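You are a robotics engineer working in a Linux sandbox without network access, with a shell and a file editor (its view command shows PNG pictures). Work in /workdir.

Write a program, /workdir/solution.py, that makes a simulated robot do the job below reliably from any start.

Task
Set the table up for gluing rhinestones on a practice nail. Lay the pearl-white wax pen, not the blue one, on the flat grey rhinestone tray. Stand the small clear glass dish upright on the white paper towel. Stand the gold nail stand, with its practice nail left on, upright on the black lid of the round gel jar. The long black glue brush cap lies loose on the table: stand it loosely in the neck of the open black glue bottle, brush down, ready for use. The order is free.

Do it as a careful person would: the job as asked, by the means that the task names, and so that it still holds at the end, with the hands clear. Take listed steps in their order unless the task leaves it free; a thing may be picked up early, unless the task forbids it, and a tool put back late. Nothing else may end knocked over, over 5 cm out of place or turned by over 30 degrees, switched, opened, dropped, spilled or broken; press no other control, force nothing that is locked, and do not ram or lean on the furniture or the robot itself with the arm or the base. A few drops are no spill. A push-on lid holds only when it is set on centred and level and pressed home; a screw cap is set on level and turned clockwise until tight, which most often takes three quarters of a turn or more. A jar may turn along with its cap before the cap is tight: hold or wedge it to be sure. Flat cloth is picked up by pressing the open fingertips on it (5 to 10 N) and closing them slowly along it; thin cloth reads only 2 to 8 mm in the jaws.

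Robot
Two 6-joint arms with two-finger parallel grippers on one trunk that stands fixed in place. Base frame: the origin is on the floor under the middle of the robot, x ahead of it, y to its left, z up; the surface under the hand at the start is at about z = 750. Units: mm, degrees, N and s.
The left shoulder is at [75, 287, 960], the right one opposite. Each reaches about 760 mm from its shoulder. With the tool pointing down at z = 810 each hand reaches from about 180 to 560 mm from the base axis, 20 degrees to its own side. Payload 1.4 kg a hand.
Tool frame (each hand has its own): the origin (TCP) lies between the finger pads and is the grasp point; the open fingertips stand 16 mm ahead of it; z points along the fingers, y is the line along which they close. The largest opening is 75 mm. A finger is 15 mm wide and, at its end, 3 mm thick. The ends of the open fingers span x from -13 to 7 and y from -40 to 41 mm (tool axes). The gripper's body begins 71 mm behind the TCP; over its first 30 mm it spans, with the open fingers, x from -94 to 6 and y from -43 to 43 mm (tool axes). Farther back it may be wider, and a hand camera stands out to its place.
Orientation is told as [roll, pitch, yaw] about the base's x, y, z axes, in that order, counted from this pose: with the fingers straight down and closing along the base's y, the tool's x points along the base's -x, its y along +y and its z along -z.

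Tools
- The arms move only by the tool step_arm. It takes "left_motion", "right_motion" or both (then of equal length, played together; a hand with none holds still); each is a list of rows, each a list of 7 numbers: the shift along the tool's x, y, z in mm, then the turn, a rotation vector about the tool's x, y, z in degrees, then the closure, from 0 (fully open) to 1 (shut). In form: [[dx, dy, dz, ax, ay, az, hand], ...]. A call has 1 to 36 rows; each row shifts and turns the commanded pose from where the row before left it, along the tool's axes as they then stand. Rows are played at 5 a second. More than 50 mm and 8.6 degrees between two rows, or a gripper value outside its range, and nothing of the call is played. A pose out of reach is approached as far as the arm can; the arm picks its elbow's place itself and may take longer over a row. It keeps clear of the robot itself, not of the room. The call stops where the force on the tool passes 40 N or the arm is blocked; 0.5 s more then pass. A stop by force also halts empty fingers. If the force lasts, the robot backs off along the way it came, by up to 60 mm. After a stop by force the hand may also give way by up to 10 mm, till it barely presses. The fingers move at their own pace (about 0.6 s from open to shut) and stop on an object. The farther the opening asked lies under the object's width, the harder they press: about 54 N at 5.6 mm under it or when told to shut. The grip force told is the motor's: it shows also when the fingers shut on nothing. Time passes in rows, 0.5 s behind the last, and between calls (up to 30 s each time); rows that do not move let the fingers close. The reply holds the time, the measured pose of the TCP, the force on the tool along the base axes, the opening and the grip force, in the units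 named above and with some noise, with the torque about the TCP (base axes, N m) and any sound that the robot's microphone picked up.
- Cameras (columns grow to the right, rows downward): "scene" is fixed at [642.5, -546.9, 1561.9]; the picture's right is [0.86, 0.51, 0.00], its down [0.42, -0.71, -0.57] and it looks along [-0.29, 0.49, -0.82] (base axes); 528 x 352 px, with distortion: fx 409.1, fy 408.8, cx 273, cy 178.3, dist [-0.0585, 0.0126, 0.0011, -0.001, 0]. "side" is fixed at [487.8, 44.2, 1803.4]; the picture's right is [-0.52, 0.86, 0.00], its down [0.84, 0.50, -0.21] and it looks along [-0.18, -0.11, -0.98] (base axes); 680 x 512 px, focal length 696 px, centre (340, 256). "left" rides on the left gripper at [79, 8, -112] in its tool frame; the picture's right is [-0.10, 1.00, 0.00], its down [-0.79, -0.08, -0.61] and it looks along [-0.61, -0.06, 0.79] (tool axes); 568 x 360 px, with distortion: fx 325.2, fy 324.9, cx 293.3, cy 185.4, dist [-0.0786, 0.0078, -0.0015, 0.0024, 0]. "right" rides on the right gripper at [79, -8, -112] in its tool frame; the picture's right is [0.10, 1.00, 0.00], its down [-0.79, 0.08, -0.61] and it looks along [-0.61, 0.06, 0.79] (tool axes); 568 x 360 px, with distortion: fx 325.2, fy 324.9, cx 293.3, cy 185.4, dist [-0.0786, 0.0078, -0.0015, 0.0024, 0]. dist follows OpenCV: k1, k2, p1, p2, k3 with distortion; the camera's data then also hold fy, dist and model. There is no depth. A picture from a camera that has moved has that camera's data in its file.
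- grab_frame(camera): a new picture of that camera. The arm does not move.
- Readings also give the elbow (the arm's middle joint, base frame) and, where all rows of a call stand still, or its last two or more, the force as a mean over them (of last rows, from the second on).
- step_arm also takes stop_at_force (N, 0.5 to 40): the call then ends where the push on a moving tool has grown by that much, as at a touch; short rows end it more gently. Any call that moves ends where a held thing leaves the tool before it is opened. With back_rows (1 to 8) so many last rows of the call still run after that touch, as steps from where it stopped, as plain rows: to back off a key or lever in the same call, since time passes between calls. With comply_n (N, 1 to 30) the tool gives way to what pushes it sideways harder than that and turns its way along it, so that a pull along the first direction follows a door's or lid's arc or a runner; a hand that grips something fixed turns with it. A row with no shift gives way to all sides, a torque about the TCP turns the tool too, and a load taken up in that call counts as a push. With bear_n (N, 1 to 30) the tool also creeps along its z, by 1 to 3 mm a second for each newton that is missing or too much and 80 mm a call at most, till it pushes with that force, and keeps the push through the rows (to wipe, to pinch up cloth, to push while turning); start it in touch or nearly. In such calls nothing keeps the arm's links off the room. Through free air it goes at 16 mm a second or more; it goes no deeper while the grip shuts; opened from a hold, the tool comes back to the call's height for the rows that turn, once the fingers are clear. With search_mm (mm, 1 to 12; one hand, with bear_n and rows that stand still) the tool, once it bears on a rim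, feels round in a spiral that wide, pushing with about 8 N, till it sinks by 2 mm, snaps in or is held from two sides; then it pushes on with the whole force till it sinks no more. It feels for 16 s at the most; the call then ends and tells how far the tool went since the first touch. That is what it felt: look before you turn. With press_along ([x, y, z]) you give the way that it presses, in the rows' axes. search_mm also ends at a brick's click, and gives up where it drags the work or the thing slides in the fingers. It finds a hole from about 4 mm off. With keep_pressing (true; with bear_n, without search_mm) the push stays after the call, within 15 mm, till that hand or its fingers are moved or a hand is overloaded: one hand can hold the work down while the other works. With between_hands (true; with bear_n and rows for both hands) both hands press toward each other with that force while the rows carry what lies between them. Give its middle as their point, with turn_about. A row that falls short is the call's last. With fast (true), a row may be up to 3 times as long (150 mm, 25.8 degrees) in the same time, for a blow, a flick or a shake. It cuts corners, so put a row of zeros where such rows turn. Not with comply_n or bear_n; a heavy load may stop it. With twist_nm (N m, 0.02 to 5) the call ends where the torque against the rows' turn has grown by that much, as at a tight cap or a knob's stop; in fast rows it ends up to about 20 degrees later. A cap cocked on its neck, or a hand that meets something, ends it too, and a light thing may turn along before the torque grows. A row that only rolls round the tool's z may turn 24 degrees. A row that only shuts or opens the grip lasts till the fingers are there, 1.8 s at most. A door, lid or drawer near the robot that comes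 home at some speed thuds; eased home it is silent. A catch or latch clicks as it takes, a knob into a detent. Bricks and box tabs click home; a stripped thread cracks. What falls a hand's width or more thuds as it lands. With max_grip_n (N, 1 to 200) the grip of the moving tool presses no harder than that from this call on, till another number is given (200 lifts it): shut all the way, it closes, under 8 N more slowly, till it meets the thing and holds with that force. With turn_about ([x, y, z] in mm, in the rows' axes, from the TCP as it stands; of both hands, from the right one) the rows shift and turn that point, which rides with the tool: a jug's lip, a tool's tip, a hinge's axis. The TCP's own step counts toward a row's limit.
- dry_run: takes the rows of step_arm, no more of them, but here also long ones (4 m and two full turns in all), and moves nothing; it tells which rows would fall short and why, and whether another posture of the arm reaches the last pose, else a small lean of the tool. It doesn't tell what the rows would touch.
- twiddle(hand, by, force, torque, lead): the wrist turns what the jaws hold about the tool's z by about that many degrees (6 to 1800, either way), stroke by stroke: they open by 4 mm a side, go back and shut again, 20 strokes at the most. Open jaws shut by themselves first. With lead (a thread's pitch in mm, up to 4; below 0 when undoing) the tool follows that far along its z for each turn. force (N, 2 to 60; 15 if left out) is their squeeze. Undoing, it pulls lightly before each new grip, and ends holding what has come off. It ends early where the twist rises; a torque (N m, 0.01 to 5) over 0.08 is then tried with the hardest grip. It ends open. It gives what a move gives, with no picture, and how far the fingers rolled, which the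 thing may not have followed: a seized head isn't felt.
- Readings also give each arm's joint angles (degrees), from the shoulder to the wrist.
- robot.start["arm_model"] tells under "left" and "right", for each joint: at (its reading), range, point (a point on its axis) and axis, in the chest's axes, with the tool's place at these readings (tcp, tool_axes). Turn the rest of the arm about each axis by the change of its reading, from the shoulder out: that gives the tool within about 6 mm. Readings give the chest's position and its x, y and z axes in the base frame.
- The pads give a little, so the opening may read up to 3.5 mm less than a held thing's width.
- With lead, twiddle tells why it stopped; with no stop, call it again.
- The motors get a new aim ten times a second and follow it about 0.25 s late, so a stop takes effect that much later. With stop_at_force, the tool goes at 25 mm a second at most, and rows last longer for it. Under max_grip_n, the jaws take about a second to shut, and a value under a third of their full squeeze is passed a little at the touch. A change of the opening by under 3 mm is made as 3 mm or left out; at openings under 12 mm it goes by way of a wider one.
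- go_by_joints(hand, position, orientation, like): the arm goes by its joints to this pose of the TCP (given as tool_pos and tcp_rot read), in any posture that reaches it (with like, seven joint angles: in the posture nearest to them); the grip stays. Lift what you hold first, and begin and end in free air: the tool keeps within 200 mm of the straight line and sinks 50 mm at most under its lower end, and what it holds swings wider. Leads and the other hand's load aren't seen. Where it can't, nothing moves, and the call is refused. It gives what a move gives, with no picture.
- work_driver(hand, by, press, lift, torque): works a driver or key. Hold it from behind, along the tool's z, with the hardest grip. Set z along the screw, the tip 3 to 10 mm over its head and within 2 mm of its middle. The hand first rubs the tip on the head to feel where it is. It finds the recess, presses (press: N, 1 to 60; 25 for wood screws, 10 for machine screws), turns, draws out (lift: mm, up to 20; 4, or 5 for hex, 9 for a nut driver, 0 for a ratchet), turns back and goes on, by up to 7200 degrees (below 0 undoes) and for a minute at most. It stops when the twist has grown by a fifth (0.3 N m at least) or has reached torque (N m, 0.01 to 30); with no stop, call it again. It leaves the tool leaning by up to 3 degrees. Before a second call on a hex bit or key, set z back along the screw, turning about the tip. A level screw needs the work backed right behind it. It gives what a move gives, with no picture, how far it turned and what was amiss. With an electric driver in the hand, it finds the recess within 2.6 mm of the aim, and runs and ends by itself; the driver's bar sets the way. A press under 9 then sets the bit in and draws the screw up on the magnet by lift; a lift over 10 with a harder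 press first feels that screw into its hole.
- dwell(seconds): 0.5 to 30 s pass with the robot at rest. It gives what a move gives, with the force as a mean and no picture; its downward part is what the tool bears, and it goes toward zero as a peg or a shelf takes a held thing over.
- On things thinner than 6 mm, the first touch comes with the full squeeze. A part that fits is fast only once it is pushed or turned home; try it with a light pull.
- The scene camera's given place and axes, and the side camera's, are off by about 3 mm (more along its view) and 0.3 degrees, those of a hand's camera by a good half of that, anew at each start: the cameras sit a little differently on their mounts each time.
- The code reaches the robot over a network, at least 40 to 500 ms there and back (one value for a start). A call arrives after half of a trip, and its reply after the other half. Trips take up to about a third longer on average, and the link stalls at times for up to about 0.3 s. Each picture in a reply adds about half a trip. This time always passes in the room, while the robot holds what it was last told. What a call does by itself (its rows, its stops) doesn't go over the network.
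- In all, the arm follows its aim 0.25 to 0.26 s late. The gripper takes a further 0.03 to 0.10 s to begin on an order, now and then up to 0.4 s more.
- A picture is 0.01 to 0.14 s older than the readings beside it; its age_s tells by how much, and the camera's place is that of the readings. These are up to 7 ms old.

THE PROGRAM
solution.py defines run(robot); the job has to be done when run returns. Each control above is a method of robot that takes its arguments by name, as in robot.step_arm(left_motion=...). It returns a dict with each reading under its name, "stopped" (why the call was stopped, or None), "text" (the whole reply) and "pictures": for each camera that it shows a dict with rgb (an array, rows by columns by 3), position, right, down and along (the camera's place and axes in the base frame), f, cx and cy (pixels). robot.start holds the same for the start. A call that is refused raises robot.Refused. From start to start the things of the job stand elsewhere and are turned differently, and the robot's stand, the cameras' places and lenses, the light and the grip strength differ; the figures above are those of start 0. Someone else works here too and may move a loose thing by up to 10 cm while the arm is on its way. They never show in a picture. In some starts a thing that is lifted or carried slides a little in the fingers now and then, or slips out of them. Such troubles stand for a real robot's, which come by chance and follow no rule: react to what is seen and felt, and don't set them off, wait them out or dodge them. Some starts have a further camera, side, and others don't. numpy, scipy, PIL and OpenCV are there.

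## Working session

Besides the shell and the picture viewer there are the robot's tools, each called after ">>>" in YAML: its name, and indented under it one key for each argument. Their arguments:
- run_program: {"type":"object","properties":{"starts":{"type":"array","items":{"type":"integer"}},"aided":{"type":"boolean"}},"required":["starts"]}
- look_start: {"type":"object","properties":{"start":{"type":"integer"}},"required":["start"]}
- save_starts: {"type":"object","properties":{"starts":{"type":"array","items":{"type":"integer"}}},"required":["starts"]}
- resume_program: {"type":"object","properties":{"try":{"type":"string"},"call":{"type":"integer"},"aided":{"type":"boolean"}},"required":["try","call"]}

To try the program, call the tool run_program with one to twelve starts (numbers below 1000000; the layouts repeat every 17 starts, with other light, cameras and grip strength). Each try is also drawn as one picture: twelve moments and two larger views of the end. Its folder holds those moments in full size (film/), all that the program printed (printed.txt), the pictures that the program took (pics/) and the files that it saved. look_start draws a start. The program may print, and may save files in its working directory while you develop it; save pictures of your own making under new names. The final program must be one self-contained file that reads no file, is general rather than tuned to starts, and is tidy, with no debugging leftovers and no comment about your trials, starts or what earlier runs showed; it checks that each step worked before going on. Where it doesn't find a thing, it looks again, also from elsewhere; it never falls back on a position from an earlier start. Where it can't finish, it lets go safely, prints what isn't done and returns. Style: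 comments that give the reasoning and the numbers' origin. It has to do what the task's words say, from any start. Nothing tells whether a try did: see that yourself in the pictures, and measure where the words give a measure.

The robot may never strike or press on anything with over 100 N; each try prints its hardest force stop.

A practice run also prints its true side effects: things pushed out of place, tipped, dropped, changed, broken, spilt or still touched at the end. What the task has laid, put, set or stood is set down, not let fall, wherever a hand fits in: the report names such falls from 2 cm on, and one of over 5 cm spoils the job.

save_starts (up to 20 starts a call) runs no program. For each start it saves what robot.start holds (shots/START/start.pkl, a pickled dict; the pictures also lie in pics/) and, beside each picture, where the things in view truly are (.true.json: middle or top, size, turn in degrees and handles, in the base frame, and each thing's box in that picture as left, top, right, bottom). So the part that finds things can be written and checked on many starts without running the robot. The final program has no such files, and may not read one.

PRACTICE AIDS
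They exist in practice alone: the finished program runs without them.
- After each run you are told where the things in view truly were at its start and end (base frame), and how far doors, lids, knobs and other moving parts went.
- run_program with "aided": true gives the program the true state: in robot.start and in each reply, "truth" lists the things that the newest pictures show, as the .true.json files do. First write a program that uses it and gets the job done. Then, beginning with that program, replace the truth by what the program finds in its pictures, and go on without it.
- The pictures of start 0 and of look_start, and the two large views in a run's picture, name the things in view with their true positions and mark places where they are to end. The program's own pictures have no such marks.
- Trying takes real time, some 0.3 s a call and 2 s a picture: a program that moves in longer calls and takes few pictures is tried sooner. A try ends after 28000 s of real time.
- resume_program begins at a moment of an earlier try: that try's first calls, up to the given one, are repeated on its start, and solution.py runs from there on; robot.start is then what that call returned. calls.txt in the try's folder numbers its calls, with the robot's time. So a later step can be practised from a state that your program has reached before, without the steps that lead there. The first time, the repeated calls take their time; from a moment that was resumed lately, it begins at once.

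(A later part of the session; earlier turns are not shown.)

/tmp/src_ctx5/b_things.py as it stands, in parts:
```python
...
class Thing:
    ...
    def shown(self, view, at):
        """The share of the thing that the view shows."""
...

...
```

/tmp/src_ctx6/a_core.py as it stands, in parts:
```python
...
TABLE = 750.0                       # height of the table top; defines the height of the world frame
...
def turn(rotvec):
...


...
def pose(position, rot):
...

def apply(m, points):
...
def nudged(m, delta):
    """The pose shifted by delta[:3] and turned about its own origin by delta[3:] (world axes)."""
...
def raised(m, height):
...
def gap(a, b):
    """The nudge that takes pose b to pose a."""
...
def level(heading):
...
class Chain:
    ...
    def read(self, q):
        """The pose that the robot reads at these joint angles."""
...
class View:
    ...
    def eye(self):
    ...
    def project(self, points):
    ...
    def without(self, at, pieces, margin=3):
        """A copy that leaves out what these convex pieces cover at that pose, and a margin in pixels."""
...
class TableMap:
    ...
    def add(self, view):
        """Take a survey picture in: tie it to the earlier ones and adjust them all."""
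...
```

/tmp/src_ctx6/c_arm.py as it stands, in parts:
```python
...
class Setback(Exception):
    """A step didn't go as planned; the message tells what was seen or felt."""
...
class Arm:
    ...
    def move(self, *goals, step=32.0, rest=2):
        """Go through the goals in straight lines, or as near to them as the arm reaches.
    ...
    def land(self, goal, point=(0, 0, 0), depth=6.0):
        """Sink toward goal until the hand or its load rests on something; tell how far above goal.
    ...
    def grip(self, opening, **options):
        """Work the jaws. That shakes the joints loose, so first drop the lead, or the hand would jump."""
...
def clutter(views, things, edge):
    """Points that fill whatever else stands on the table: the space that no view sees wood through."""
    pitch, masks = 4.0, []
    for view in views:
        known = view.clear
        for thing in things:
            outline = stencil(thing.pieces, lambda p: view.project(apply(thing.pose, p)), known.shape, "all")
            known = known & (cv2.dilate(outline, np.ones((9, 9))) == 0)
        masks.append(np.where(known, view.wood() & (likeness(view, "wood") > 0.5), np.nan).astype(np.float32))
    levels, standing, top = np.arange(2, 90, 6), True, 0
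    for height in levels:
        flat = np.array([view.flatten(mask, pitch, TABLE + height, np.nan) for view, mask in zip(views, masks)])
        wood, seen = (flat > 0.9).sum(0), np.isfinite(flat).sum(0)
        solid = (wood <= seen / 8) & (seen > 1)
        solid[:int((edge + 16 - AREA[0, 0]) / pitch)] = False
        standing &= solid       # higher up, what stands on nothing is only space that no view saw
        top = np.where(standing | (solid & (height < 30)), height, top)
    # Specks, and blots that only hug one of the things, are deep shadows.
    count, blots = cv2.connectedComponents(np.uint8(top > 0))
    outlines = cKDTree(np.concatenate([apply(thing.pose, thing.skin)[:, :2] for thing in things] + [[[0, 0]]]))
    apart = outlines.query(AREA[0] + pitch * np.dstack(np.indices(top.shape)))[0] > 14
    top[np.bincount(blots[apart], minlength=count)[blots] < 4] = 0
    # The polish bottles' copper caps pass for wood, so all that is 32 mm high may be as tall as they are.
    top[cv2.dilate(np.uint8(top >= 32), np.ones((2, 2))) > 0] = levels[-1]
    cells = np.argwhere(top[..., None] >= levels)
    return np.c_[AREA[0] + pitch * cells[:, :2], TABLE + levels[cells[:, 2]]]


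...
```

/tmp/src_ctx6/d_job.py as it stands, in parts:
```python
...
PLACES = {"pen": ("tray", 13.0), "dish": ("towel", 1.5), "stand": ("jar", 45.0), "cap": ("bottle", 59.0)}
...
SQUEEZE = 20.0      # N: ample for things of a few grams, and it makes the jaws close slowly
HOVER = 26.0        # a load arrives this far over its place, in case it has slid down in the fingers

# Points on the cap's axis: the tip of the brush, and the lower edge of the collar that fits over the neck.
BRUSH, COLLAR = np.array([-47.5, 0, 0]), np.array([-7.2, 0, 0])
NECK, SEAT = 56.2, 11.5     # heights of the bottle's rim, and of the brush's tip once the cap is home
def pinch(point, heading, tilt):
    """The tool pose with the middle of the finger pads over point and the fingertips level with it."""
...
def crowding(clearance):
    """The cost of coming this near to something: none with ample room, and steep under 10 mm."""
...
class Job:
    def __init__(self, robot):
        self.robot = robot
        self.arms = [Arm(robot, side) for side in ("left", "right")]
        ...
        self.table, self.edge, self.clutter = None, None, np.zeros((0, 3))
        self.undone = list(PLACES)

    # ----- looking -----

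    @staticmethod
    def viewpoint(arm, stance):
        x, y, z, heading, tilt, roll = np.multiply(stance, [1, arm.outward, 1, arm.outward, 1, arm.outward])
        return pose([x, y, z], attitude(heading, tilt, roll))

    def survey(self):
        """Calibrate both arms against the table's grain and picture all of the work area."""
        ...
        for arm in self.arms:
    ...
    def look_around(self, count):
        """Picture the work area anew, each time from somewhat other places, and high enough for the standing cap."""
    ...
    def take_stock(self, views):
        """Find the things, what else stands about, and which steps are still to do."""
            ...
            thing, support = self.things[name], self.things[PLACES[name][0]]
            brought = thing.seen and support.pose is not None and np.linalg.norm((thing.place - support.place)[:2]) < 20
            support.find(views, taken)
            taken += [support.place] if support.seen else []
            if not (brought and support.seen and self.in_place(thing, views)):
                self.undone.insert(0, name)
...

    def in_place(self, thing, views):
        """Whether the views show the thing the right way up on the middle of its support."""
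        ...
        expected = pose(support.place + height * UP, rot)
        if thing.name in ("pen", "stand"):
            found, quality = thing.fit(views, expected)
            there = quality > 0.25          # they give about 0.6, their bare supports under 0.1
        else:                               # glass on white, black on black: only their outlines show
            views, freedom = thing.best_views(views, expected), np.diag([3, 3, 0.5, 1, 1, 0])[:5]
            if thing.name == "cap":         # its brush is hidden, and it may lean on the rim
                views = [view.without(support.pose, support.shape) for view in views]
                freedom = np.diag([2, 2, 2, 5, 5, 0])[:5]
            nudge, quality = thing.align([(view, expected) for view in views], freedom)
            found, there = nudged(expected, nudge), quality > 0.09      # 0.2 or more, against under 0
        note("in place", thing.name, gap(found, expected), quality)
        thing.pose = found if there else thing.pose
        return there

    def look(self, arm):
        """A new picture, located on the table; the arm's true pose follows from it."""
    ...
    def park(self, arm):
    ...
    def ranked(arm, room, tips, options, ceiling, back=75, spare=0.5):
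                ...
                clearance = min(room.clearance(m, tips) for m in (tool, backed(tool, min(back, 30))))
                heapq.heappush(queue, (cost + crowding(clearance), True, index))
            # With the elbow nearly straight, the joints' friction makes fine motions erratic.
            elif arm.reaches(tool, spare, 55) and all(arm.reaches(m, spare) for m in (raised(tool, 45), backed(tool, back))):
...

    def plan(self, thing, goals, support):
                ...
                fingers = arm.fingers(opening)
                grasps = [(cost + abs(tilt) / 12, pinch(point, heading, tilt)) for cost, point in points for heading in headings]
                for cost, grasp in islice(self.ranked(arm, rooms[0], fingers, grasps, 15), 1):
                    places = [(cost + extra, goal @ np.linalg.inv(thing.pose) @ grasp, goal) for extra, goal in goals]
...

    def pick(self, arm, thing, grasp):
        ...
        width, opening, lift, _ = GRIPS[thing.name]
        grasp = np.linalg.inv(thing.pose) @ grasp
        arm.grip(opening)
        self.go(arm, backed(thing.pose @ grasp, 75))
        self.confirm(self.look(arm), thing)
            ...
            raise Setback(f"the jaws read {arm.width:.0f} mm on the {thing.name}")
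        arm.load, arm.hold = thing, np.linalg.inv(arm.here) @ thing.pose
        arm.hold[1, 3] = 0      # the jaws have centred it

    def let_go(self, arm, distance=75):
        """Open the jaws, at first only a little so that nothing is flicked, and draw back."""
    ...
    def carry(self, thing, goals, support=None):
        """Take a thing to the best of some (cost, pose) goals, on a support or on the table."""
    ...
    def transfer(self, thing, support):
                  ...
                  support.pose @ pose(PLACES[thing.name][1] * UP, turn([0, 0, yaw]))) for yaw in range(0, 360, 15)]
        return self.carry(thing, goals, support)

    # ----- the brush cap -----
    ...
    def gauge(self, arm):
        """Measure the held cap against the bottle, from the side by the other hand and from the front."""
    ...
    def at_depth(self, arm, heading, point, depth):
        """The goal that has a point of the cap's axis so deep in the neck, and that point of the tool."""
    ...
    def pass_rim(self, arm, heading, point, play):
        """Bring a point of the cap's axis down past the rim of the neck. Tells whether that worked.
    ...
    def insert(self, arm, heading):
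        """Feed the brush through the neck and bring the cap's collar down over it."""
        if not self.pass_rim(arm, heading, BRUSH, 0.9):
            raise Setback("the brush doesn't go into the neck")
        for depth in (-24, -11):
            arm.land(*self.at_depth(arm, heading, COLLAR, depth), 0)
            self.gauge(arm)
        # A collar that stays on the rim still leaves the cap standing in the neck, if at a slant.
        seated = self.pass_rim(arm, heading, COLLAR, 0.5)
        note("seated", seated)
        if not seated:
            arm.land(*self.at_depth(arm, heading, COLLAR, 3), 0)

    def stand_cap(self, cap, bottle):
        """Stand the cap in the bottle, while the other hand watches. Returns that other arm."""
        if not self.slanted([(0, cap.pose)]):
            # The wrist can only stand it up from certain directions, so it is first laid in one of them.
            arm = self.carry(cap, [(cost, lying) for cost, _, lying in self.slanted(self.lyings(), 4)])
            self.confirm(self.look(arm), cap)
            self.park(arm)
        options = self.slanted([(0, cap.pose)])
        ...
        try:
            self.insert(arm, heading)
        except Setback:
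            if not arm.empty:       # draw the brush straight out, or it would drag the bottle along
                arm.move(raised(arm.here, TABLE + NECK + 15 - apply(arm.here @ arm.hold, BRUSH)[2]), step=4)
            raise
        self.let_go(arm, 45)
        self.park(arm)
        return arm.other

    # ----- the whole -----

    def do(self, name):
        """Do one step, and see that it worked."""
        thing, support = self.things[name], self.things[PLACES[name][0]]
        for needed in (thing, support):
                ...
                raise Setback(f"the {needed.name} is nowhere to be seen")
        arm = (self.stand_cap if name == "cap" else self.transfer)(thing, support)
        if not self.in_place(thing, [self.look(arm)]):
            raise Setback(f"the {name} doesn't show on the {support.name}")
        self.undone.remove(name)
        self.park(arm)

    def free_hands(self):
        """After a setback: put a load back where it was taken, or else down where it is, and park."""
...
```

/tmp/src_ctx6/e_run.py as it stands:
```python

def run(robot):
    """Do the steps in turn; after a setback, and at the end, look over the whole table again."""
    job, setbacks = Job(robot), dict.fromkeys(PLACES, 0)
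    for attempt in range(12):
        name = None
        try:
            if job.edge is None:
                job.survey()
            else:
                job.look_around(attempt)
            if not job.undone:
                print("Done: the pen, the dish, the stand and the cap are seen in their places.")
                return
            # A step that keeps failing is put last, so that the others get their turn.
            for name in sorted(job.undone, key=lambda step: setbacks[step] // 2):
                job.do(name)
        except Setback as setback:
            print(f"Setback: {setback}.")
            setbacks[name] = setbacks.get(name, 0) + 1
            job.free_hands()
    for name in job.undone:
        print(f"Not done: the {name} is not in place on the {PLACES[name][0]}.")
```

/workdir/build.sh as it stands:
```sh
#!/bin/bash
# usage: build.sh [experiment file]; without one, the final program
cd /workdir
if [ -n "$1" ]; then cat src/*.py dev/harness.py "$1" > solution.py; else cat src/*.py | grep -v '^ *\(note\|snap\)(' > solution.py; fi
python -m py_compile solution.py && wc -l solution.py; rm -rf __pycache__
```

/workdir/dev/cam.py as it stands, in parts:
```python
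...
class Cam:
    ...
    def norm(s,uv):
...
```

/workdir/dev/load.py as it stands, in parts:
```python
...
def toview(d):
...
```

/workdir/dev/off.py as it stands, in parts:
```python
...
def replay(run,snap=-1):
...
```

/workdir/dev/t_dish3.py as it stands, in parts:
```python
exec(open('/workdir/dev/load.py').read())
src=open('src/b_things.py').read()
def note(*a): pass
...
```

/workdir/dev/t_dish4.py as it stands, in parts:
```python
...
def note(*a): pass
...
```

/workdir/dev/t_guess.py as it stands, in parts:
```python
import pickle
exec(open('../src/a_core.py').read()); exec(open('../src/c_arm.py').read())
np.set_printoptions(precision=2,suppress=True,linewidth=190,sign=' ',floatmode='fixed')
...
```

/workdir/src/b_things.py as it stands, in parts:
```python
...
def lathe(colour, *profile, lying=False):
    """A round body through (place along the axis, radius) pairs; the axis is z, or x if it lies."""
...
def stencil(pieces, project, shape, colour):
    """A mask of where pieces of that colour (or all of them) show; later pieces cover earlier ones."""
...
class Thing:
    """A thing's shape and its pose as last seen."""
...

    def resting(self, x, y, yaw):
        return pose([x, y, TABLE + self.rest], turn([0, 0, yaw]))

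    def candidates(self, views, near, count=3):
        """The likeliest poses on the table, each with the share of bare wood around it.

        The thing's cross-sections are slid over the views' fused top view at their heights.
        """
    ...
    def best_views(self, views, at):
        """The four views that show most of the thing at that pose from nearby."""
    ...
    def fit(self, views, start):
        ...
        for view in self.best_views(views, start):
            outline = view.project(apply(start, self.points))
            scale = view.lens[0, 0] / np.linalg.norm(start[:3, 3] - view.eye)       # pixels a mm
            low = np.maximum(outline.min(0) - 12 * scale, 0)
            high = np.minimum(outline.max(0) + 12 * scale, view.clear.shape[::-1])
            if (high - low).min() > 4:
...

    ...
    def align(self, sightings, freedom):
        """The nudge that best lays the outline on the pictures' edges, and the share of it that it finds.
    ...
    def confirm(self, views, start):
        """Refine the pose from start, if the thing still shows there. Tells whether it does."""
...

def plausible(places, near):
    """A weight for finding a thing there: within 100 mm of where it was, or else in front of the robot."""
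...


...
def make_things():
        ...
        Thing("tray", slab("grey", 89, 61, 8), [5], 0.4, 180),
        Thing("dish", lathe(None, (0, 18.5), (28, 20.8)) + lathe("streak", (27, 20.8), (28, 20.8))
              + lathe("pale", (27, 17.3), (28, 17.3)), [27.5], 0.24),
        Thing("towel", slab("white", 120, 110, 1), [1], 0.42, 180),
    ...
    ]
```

View /workdir/v/a.png

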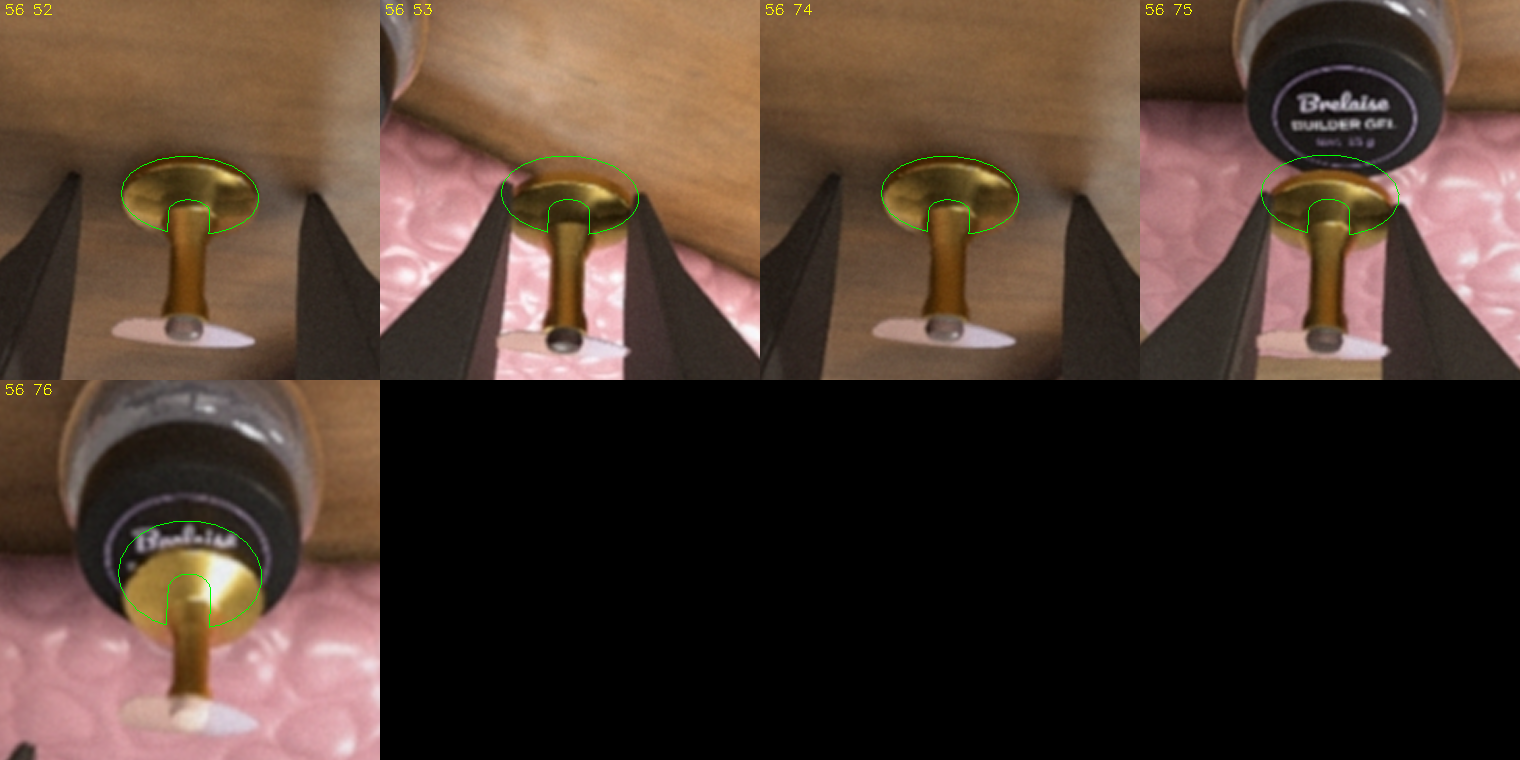

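```bash
cd /workdir && python - <<'EOF'
def edit(f,*pairs):
    s=open(f).read()
    for old,new in pairs:
        assert s.count(old)==1,(f,old,s.count(old)); s=s.replace(old,new)
    open(f,'w').write(s)
edit('src/b_things.py',
('''    def resting(self, x, y, yaw):
        return pose([x, y, TABLE + self.rest], turn([0, 0, yaw]))
''','''    def resting(self, x, y, yaw):
        return pose([x, y, TABLE + self.rest], turn([0, 0, yaw]))

    def outline(self, view, at):
        """A mask of the pixels that it covers at that pose."""
        return stencil(self.pieces, lambda p: view.project(apply(at, p)), view.clear.shape, "all")
'''),
('''def plausible(places, near):''','''class Glass(Thing):
    """A clear thing. The lamp's sheen on the wood can drown its tint, so its edges count most."""

    def fit(self, views, start):
        found, tint = super().fit(views, start)
        nudge, edges = self.align([(view, found) for view in self.best_views(views, found)], 3 * np.eye(6)[:2])
        return nudged(found, nudge), (tint + 2 * edges) / 3

    def ripple(self, views, at, ground):
        """How many times rougher the pictures are within its outline than on the plain ground around it."""
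        ratios = []
        for view in self.best_views(views, at):
            shade = np.log(view.rgb.min(2) + 6.0)       # the least overexposed of the three colours
            rough = abs(cv2.GaussianBlur(shade, (0, 0), 1.2) - cv2.GaussianBlur(shade, (0, 0), 2.5))
            plain = cv2.erode(ground.outline(view, ground.pose) * view.clear, np.ones((17, 17))) > 0
            own = self.outline(view, at)
            inside, outside = rough[plain & (own > 0)], rough[plain & (cv2.dilate(own, np.ones((15, 15))) == 0)]
            if min(len(inside), len(outside)) > 100:
                ratios.append(inside.mean() / (np.median(outside) + 0.0005))
        return np.median(ratios) if ratios else 0.0


def plausible(places, near):'''),
('''        Thing("dish", lathe(None, (0, 18.5), (28, 20.8))''','''        Glass("dish", lathe(None, (0, 18.5), (28, 20.8))'''),
('''[27.5], 0.24),''','''[27.5], 0.25),'''),
('''            outline = view.project(apply(start, self.points))
            scale''','''            shown = view.project(apply(start, self.points))
            scale'''),
('''np.maximum(outline.min(0) - 12 * scale, 0)''','''np.maximum(shown.min(0) - 12 * scale, 0)'''),
('''np.minimum(outline.max(0) + 12 * scale''','''np.minimum(shown.max(0) + 12 * scale'''),
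)
edit('src/c_arm.py',
('''            outline = stencil(thing.pieces, lambda p: view.project(apply(thing.pose, p)), known.shape, "all")
            known = known & (cv2.dilate(outline, np.ones((9, 9))) == 0)
''','''            known = known & (cv2.dilate(thing.outline(view, thing.pose), np.ones((9, 9))) == 0)
'''))
edit('src/d_job.py',
('''        self.undone = list(PLACES)

''','''        self.undone, self.carried = list(PLACES), set()
        self.tried = []     # grasps that have been tried; one that is wanted again has failed

'''),
('''            brought = thing.seen and support.pose is not None and np.linalg.norm((thing.place - support.place)[:2]) < 20
''',''),
('''            if not (brought and support.seen and self.in_place(thing, views)):''','''            if not (name in self.carried and support.seen and self.in_place(thing, views)):'''),
('''        if thing.name in ("pen", "stand"):
            found, quality = thing.fit(views, expected)
            there = quality > 0.25          # they give about 0.6, their bare supports under 0.1
        else:                               # glass on white, black on black: only their outlines show
            views, freedom = thing.best_views(views, expected), np.diag([3, 3, 0.5, 1, 1, 0])[:5]
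            if thing.name == "cap":         # its brush is hidden, and it may lean on the rim
                views = [view.without(support.pose, support.shape) for view in views]
                freedom = np.diag([2, 2, 2, 5, 5, 0])[:5]
            nudge, quality = thing.align([(view, expected) for view in views], freedom)
            found, there = nudged(expected, nudge), quality > 0.09      # 0.2 or more, against under 0
        note("in place", thing.name, gap(found, expected), quality)
        thing.pose = found if there else thing.pose
        return there
''','''        if thing.name == "dish":        # glass on white: 3 or more, against 1 for the bare towel
            found, quality, limit = expected, thing.ripple(views, expected, support), 1.8
        elif thing.name == "cap":       # black on black, and it may lean: 0.3 or more, against 0
            sightings = [(view.without(support.pose, support.shape), expected) for view in thing.best_views(views, expected)]
            nudge, quality = thing.align(sightings, np.diag([2, 2, 2, 5, 5, 0])[:5])
            found, limit = nudged(expected, nudge), 0.15
        else:                           # about 0.6, against under 0.1 for the bare support
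            (found, quality), limit = thing.fit(views, expected), 0.25
        note("in place", thing.name, gap(found, expected), quality)
        if quality > limit:
            thing.pose, thing.seen = found, True
        return quality > limit
'''),
('''    @staticmethod
    def ranked(arm, room, tips, options, ceiling, back=75, spare=0.5):
        """Of (cost, tool pose, ...) options, those in reach, cheapest first, twist and crowding counted in."""
''','''    def ranked(self, arm, room, tips, options, ceiling, back=75, spare=0.5):
        """Of (cost, tool pose, ...) options, those in reach, cheapest first; twist, crowding and failures cost extra."""
'''),
('''                heapq.heappush(queue, (cost + crowding(clearance), True, index))
''','''                failures = sum(np.linalg.norm(gap(tool, old)) < 12 for old in self.tried)
                heapq.heappush(queue, (cost + crowding(clearance) + 4 * failures ** 2, True, index))
'''),
('''                grasps = [(cost + abs(tilt) / 12, pinch(point, heading, tilt)) for cost, point in points for heading in headings]
''','''                # Tilted fingers meet a thin foot only with their lower corner, which lies 3 mm back.
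                grasps = [(cost + abs(tilt) / 12, pinch(point + 2 * np.sign(tilt) * level(heading), heading, tilt))
                          for cost, point in points for heading in headings]
'''),
('''        grasp = np.linalg.inv(thing.pose) @ grasp
        arm.grip(opening)
''','''        self.tried.append(grasp)
        grasp = np.linalg.inv(thing.pose) @ grasp
        arm.grip(opening)
'''),
('''        arm.load, arm.hold = thing, np.linalg.inv(arm.here) @ thing.pose
        arm.hold[1, 3] = 0      # the jaws have centred it
''','''        if not thing.period:    # the jaws may have squeezed a round thing a little along them
            thing.confirm([self.look(arm)], thing.pose)
        arm.load, arm.hold = thing, np.linalg.inv(arm.here) @ thing.pose
        arm.hold[1, 3] = 0      # the jaws have centred it
        self.carried.add(thing.name)
        self.tried.pop()
'''),
('''        return self.carry(thing, goals, support)
''','''        self.park(self.carry(thing, goals, support))
'''),
('''        if not self.pass_rim(arm, heading, BRUSH, 0.9):
            raise Setback("the brush doesn't go into the neck")
        for depth in (-24, -11):
            arm.land(*self.at_depth(arm, heading, COLLAR, depth), 0)
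            self.gauge(arm)
        # A collar that stays on the rim still leaves the cap standing in the neck, if at a slant.
        seated = self.pass_rim(arm, heading, COLLAR, 0.5)
        note("seated", seated)
        if not seated:
            arm.land(*self.at_depth(arm, heading, COLLAR, 3), 0)
''','''        try:
            if not self.pass_rim(arm, heading, BRUSH, 0.9):
                raise Setback("the brush doesn't go into the neck")
            arm.land(*self.at_depth(arm, heading, COLLAR, -24), 0)
        except Setback:
            if not arm.empty:       # draw the brush straight out, or it would drag the bottle along
                arm.move(raised(arm.here, TABLE + NECK + 15 - apply(arm.here @ arm.hold, BRUSH)[2]), step=4)
            raise
        # From here on the neck holds the brush, so whatever goes wrong, the cap is best left in it.
        with suppress(Setback):
            self.gauge(arm)
            arm.land(*self.at_depth(arm, heading, COLLAR, -11), 0)
            if self.pass_rim(arm, heading, COLLAR, 0.5):
                note("seated")
                return
        with suppress(Setback):
            arm.land(*self.at_depth(arm, heading, COLLAR, 3), 0)
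'''),
('''        """Stand the cap in the bottle, while the other hand watches. Returns that other arm."""''','''        """Stand the cap in the bottle, while the other hand watches."""'''),
('''        try:
            self.insert(arm, heading)
        except Setback:
            if not arm.empty:       # draw the brush straight out, or it would drag the bottle along
                arm.move(raised(arm.here, TABLE + NECK + 15 - apply(arm.here @ arm.hold, BRUSH)[2]), step=4)
            raise
        self.let_go(arm, 45)
        self.park(arm)
        return arm.other
''','''        self.insert(arm, heading)
        self.let_go(arm, 45)
        self.park(arm)
        self.park(arm.other)
'''),
('''        """Do one step, and see that it worked."""
''','''        """Do one step of the job."""
'''),
('''        arm = (self.stand_cap if name == "cap" else self.transfer)(thing, support)
        if not self.in_place(thing, [self.look(arm)]):
            raise Setback(f"the {name} doesn't show on the {support.name}")
        self.undone.remove(name)
        self.park(arm)
''','''        (self.stand_cap if name == "cap" else self.transfer)(thing, support)
'''),
)
open('src/e_run.py','w').write('''

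def run(robot):
    """Look over the table, do one open step, and so on; each look checks all the steps before it."""
    job, tries = Job(robot), dict.fromkeys(PLACES, 0)
    for count in range(len(PLACES) * TRIES + 3):
        try:
            if job.edge is None:
                job.survey()
            else:
                job.look_around(count)
            # A step that has failed twice waits, so that the others get their turn.
            steps = sorted((name for name in job.undone if tries[name] < TRIES), key=lambda name: tries[name] // 2)
            if not steps:
                break
            tries[steps[0]] += 1
            job.do(steps[0])
        except Setback as setback:
            print(f"Setback: {setback}.")
            job.free_hands()
    for name, (support, _) in PLACES.items():
        print(f"Not done: the {name} isn't seen on the {support}." if name in job.undone else f"Done: the {name} is on the {support}.")
''')
edit('src/d_job.py',('''HOVER = 26.0        # a load arrives this far over its place, in case it has slid down in the fingers
''','''HOVER = 26.0        # a load arrives this far over its place, in case it has slid down in the fingers
TRIES = 6           # of each step, before it is given up
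'''))
EOF
grep -h 'in place cap' runs/01[78]_start*/notes.txt | awk '{print $NF}' | sort -n | tr '\n' ' '; echo; grep -h 'in place \(pen\|stand\)' runs/01[78]_start*/notes.txt | awk '{print $NF}' | sort -n | head -12 | tr '\n' ' '; cat dev/t_stock.py
```

```text
0.26 0.28 0.28 0.31 0.31 0.32 0.32 0.33 0.33 0.34 0.34 0.34 0.34 0.34 0.35 0.35 0.36 0.36 0.36 0.37 0.37 0.37 0.37 0.40 0.41 0.41 0.42 0.42 0.44 0.45 0.45 0.46 0.47 0.47 0.47 0.47 0.47 0.47 0.47 0.48 0.48 0.48 0.49 0.50 0.50 0.52 0.54 0.54 0.54 0.54 0.56 0.57 0.57 0.60 
0.00 0.00 0.01 0.01 0.04 0.41 0.46 0.47 0.48 0.48 0.49 0.49 exec(open('/workdir/dev/off.py').read())
import io,contextlib
from multiprocessing import Pool
def one(s):
  with contextlib.redirect_stdout(io.StringIO()) as f:
    job,D=replay(f'016_start{s}'); T=job.things
    pos=[toview(d) for d in D['snaps'][D['first_scan']:]]; neg=[toview(d) for d in D['survey']]
    P={n:t.pose for n,t in T.items()}
    for t in T.values(): t.seen=True
    print('scan'); job.take_stock(pos)
    for n,t in T.items(): t.pose=P[n]
    print('neg'); job.take_stock(neg)
    for n,t in T.items(): t.pose=P[n]
    print('single')
    for n,i in (('pen',5),('dish',11),('stand',17),('cap',D['first_scan']-2)):
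        job.in_place(T[n],[toview(D['snaps'][i])])
  return f.getvalue()
with Pool(2) as p:
    for t in p.imap(one,(34,35,36,37,39)):
        import re
        t=re.sub(r'\[[-0-9., ]*\]','',t); t=re.sub(r'\{.*\}','',t); t=re.sub(r'\s+',' ',t).replace('candidate ','?').replace('confirm ','').replace('in place ','@')
        print(t.replace(' neg','\n  neg').replace(' single','\n  single'))
```

```bash
cd /workdir && cat > dev/t_stock.py <<'EOF'
exec(open('/workdir/dev/off.py').read())
import io,contextlib,re
from multiprocessing import Pool
def one(run):
  with contextlib.redirect_stdout(io.StringIO()) as f:
    job,D=replay(run[5:]); T=job.things
    pos=[toview(d) for d in D['snaps'][-18:]]; neg=[toview(d) for d in D['survey']]; del D
    job.carried=set(PLACES)
    for t in T.values(): t.seen=True
    job.take_stock(pos); print('|')
    for t in T.values(): t.seen=False
    job.take_stock(neg)
  t=re.sub(r'\[[-0-9., ]*\]','',f.getvalue()); t=re.sub(r"\{.*\}",lambda m:str(m.group(0).count(':')),t)
  keep=[l for l in t.split('\n') if 'in place' in l or 'stock' in l or '|' in l or 'candidate dish' in l]
  return run[-2:]+re.sub(r'\s+',' ',' '.join(keep)).replace('candidate dish','?').replace('in place ','').replace("'",'').replace('[pen, dish, stand, cap]','all')
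with Pool(2) as p:
    for t in p.imap(one,sorted(glob.glob('runs/01[78]_start*'))): print(t,flush=True)
EOF
time python dev/t_stock.py
```

```text
40 cap 0.36 stand 0.78 dish 5.20 pen 0.66 stock 8 | cap -0.13 stand 0.00 dish 0.80 ? 0.40 ? 0.11 ? 0.13 pen 0.01 stock all 8
41 cap 0.26 stand 0.78 dish 6.77 pen 0.64 stock 8 | cap -0.13 stand 0.00 dish 0.72 ? 0.36 ? 0.11 ? 0.02 pen 0.02 stock all 8
42 cap 0.34 stand 0.72 dish 4.85 pen 0.64 stock 8 | cap -0.09 stand 0.00 dish 0.88 ? 0.36 ? 0.11 ? 0.12 pen 0.04 stock all 8
43 cap 0.42 stand 0.69 dish 7.53 pen 0.51 stock 8 | cap -0.10 stand 0.00 dish 0.71 ? 0.33 ? 0.09 ? 0.06 pen 0.02 stock all 8
44 cap 0.34 stand 0.81 dish 6.78 pen 0.69 stock 8 | cap -0.09 stand 0.00 dish 0.75 ? 0.46 ? 0.14 ? 0.09 pen 0.03 stock all 8
45 cap 0.41 stand 0.63 dish 5.73 pen 0.61 stock 8 | cap -0.07 stand 0.00 dish 0.75 ? 0.42 ? 0.10 ? 0.15 pen 0.04 stock all 8
46 cap 0.35 stand 0.79 dish 6.47 pen 0.71 stock 8 | cap -0.12 stand 0.00 dish 0.78 ? 0.47 ? 0.12 ? 0.10 pen 0.04 stock all 8
47 cap 0.28 stand 0.80 dish 5.29 pen 0.63 stock 8 | cap -0.06 stand 0.00 dish 0.89 ? 0.48 ? 0.13 ? 0.11 pen 0.01 stock all 8
48 cap 0.41 stand 0.71 dish 3.52 pen 0.62 stock 8 | cap -0.11 stand 0.00 dish 0.98 ? 0.39 ? 0.13 ? 0.12 pen 0.03 stock all 8
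49 cap 0.34 stand 0.67 dish 3.64 pen 0.59 stock 8 | cap -0.11 stand 0.00 dish 0.96 ? 0.39 ? 0.05 ? 0.04 pen 0.04 stock all 8
50 cap 0.34 stand 0.80 dish 3.55 pen 0.69 stock 8 | cap -0.10 stand 0.00 dish 0.96 ? 0.44 ? 0.15 ? 0.10 pen 0.03 stock all 8multiprocessing.pool.RemoteTraceback: 
"""
Traceback (most recent call last):
  File "/workdir/dev/t_stock.py", line 10, in one
    job.take_stock(pos); print('|')
    ~~~~~~~~~~~~~~^^^^^
  File "src/d_job.py", line 105, in take_stock
    support.find(views, taken)
    ~~~~~~~~~~~~^^^^^^^^^^^^^^
  File "src/b_things.py", line 231, in find
    if self.seen and self.confirm(views, self.resting(*self.place[:2], bearing(self.pose[:3, 0]))):
                                                       ^^^^^^^^^^
  File "src/b_things.py", line 84, in place
    return self.pose[:3, 3]
           ~~~~~~~~~^^^^^^^
TypeError: 'NoneType' object is not subscriptable
"""

The above exception was the direct cause of the following exception:

Traceback (most recent call last):
  File "/workdir/dev/t_stock.py", line 17, in <module>
    for t in p.imap(one,sorted(glob.glob('runs/01[78]_start*'))): print(t,flush=True)
             ~~~~~~^^^^^^^^^^^^^^^^^^^^^^^^^^^^^^^^^^^^^^^^^^^^^
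TypeError: 'NoneType' object is not subscriptable

real	2m14.219s
user	4m20.639s
sys	0m3.180s
```

```bash
cd /workdir && ./build.sh dev/e10.py && rm -rf runs/00[1-9]_start*/pics runs/01[0-6]_start*/pics; df -h . | tail -1
```

```text
1554 solution.py
/dev/vda        252G  8.6G   73G  11% /
```

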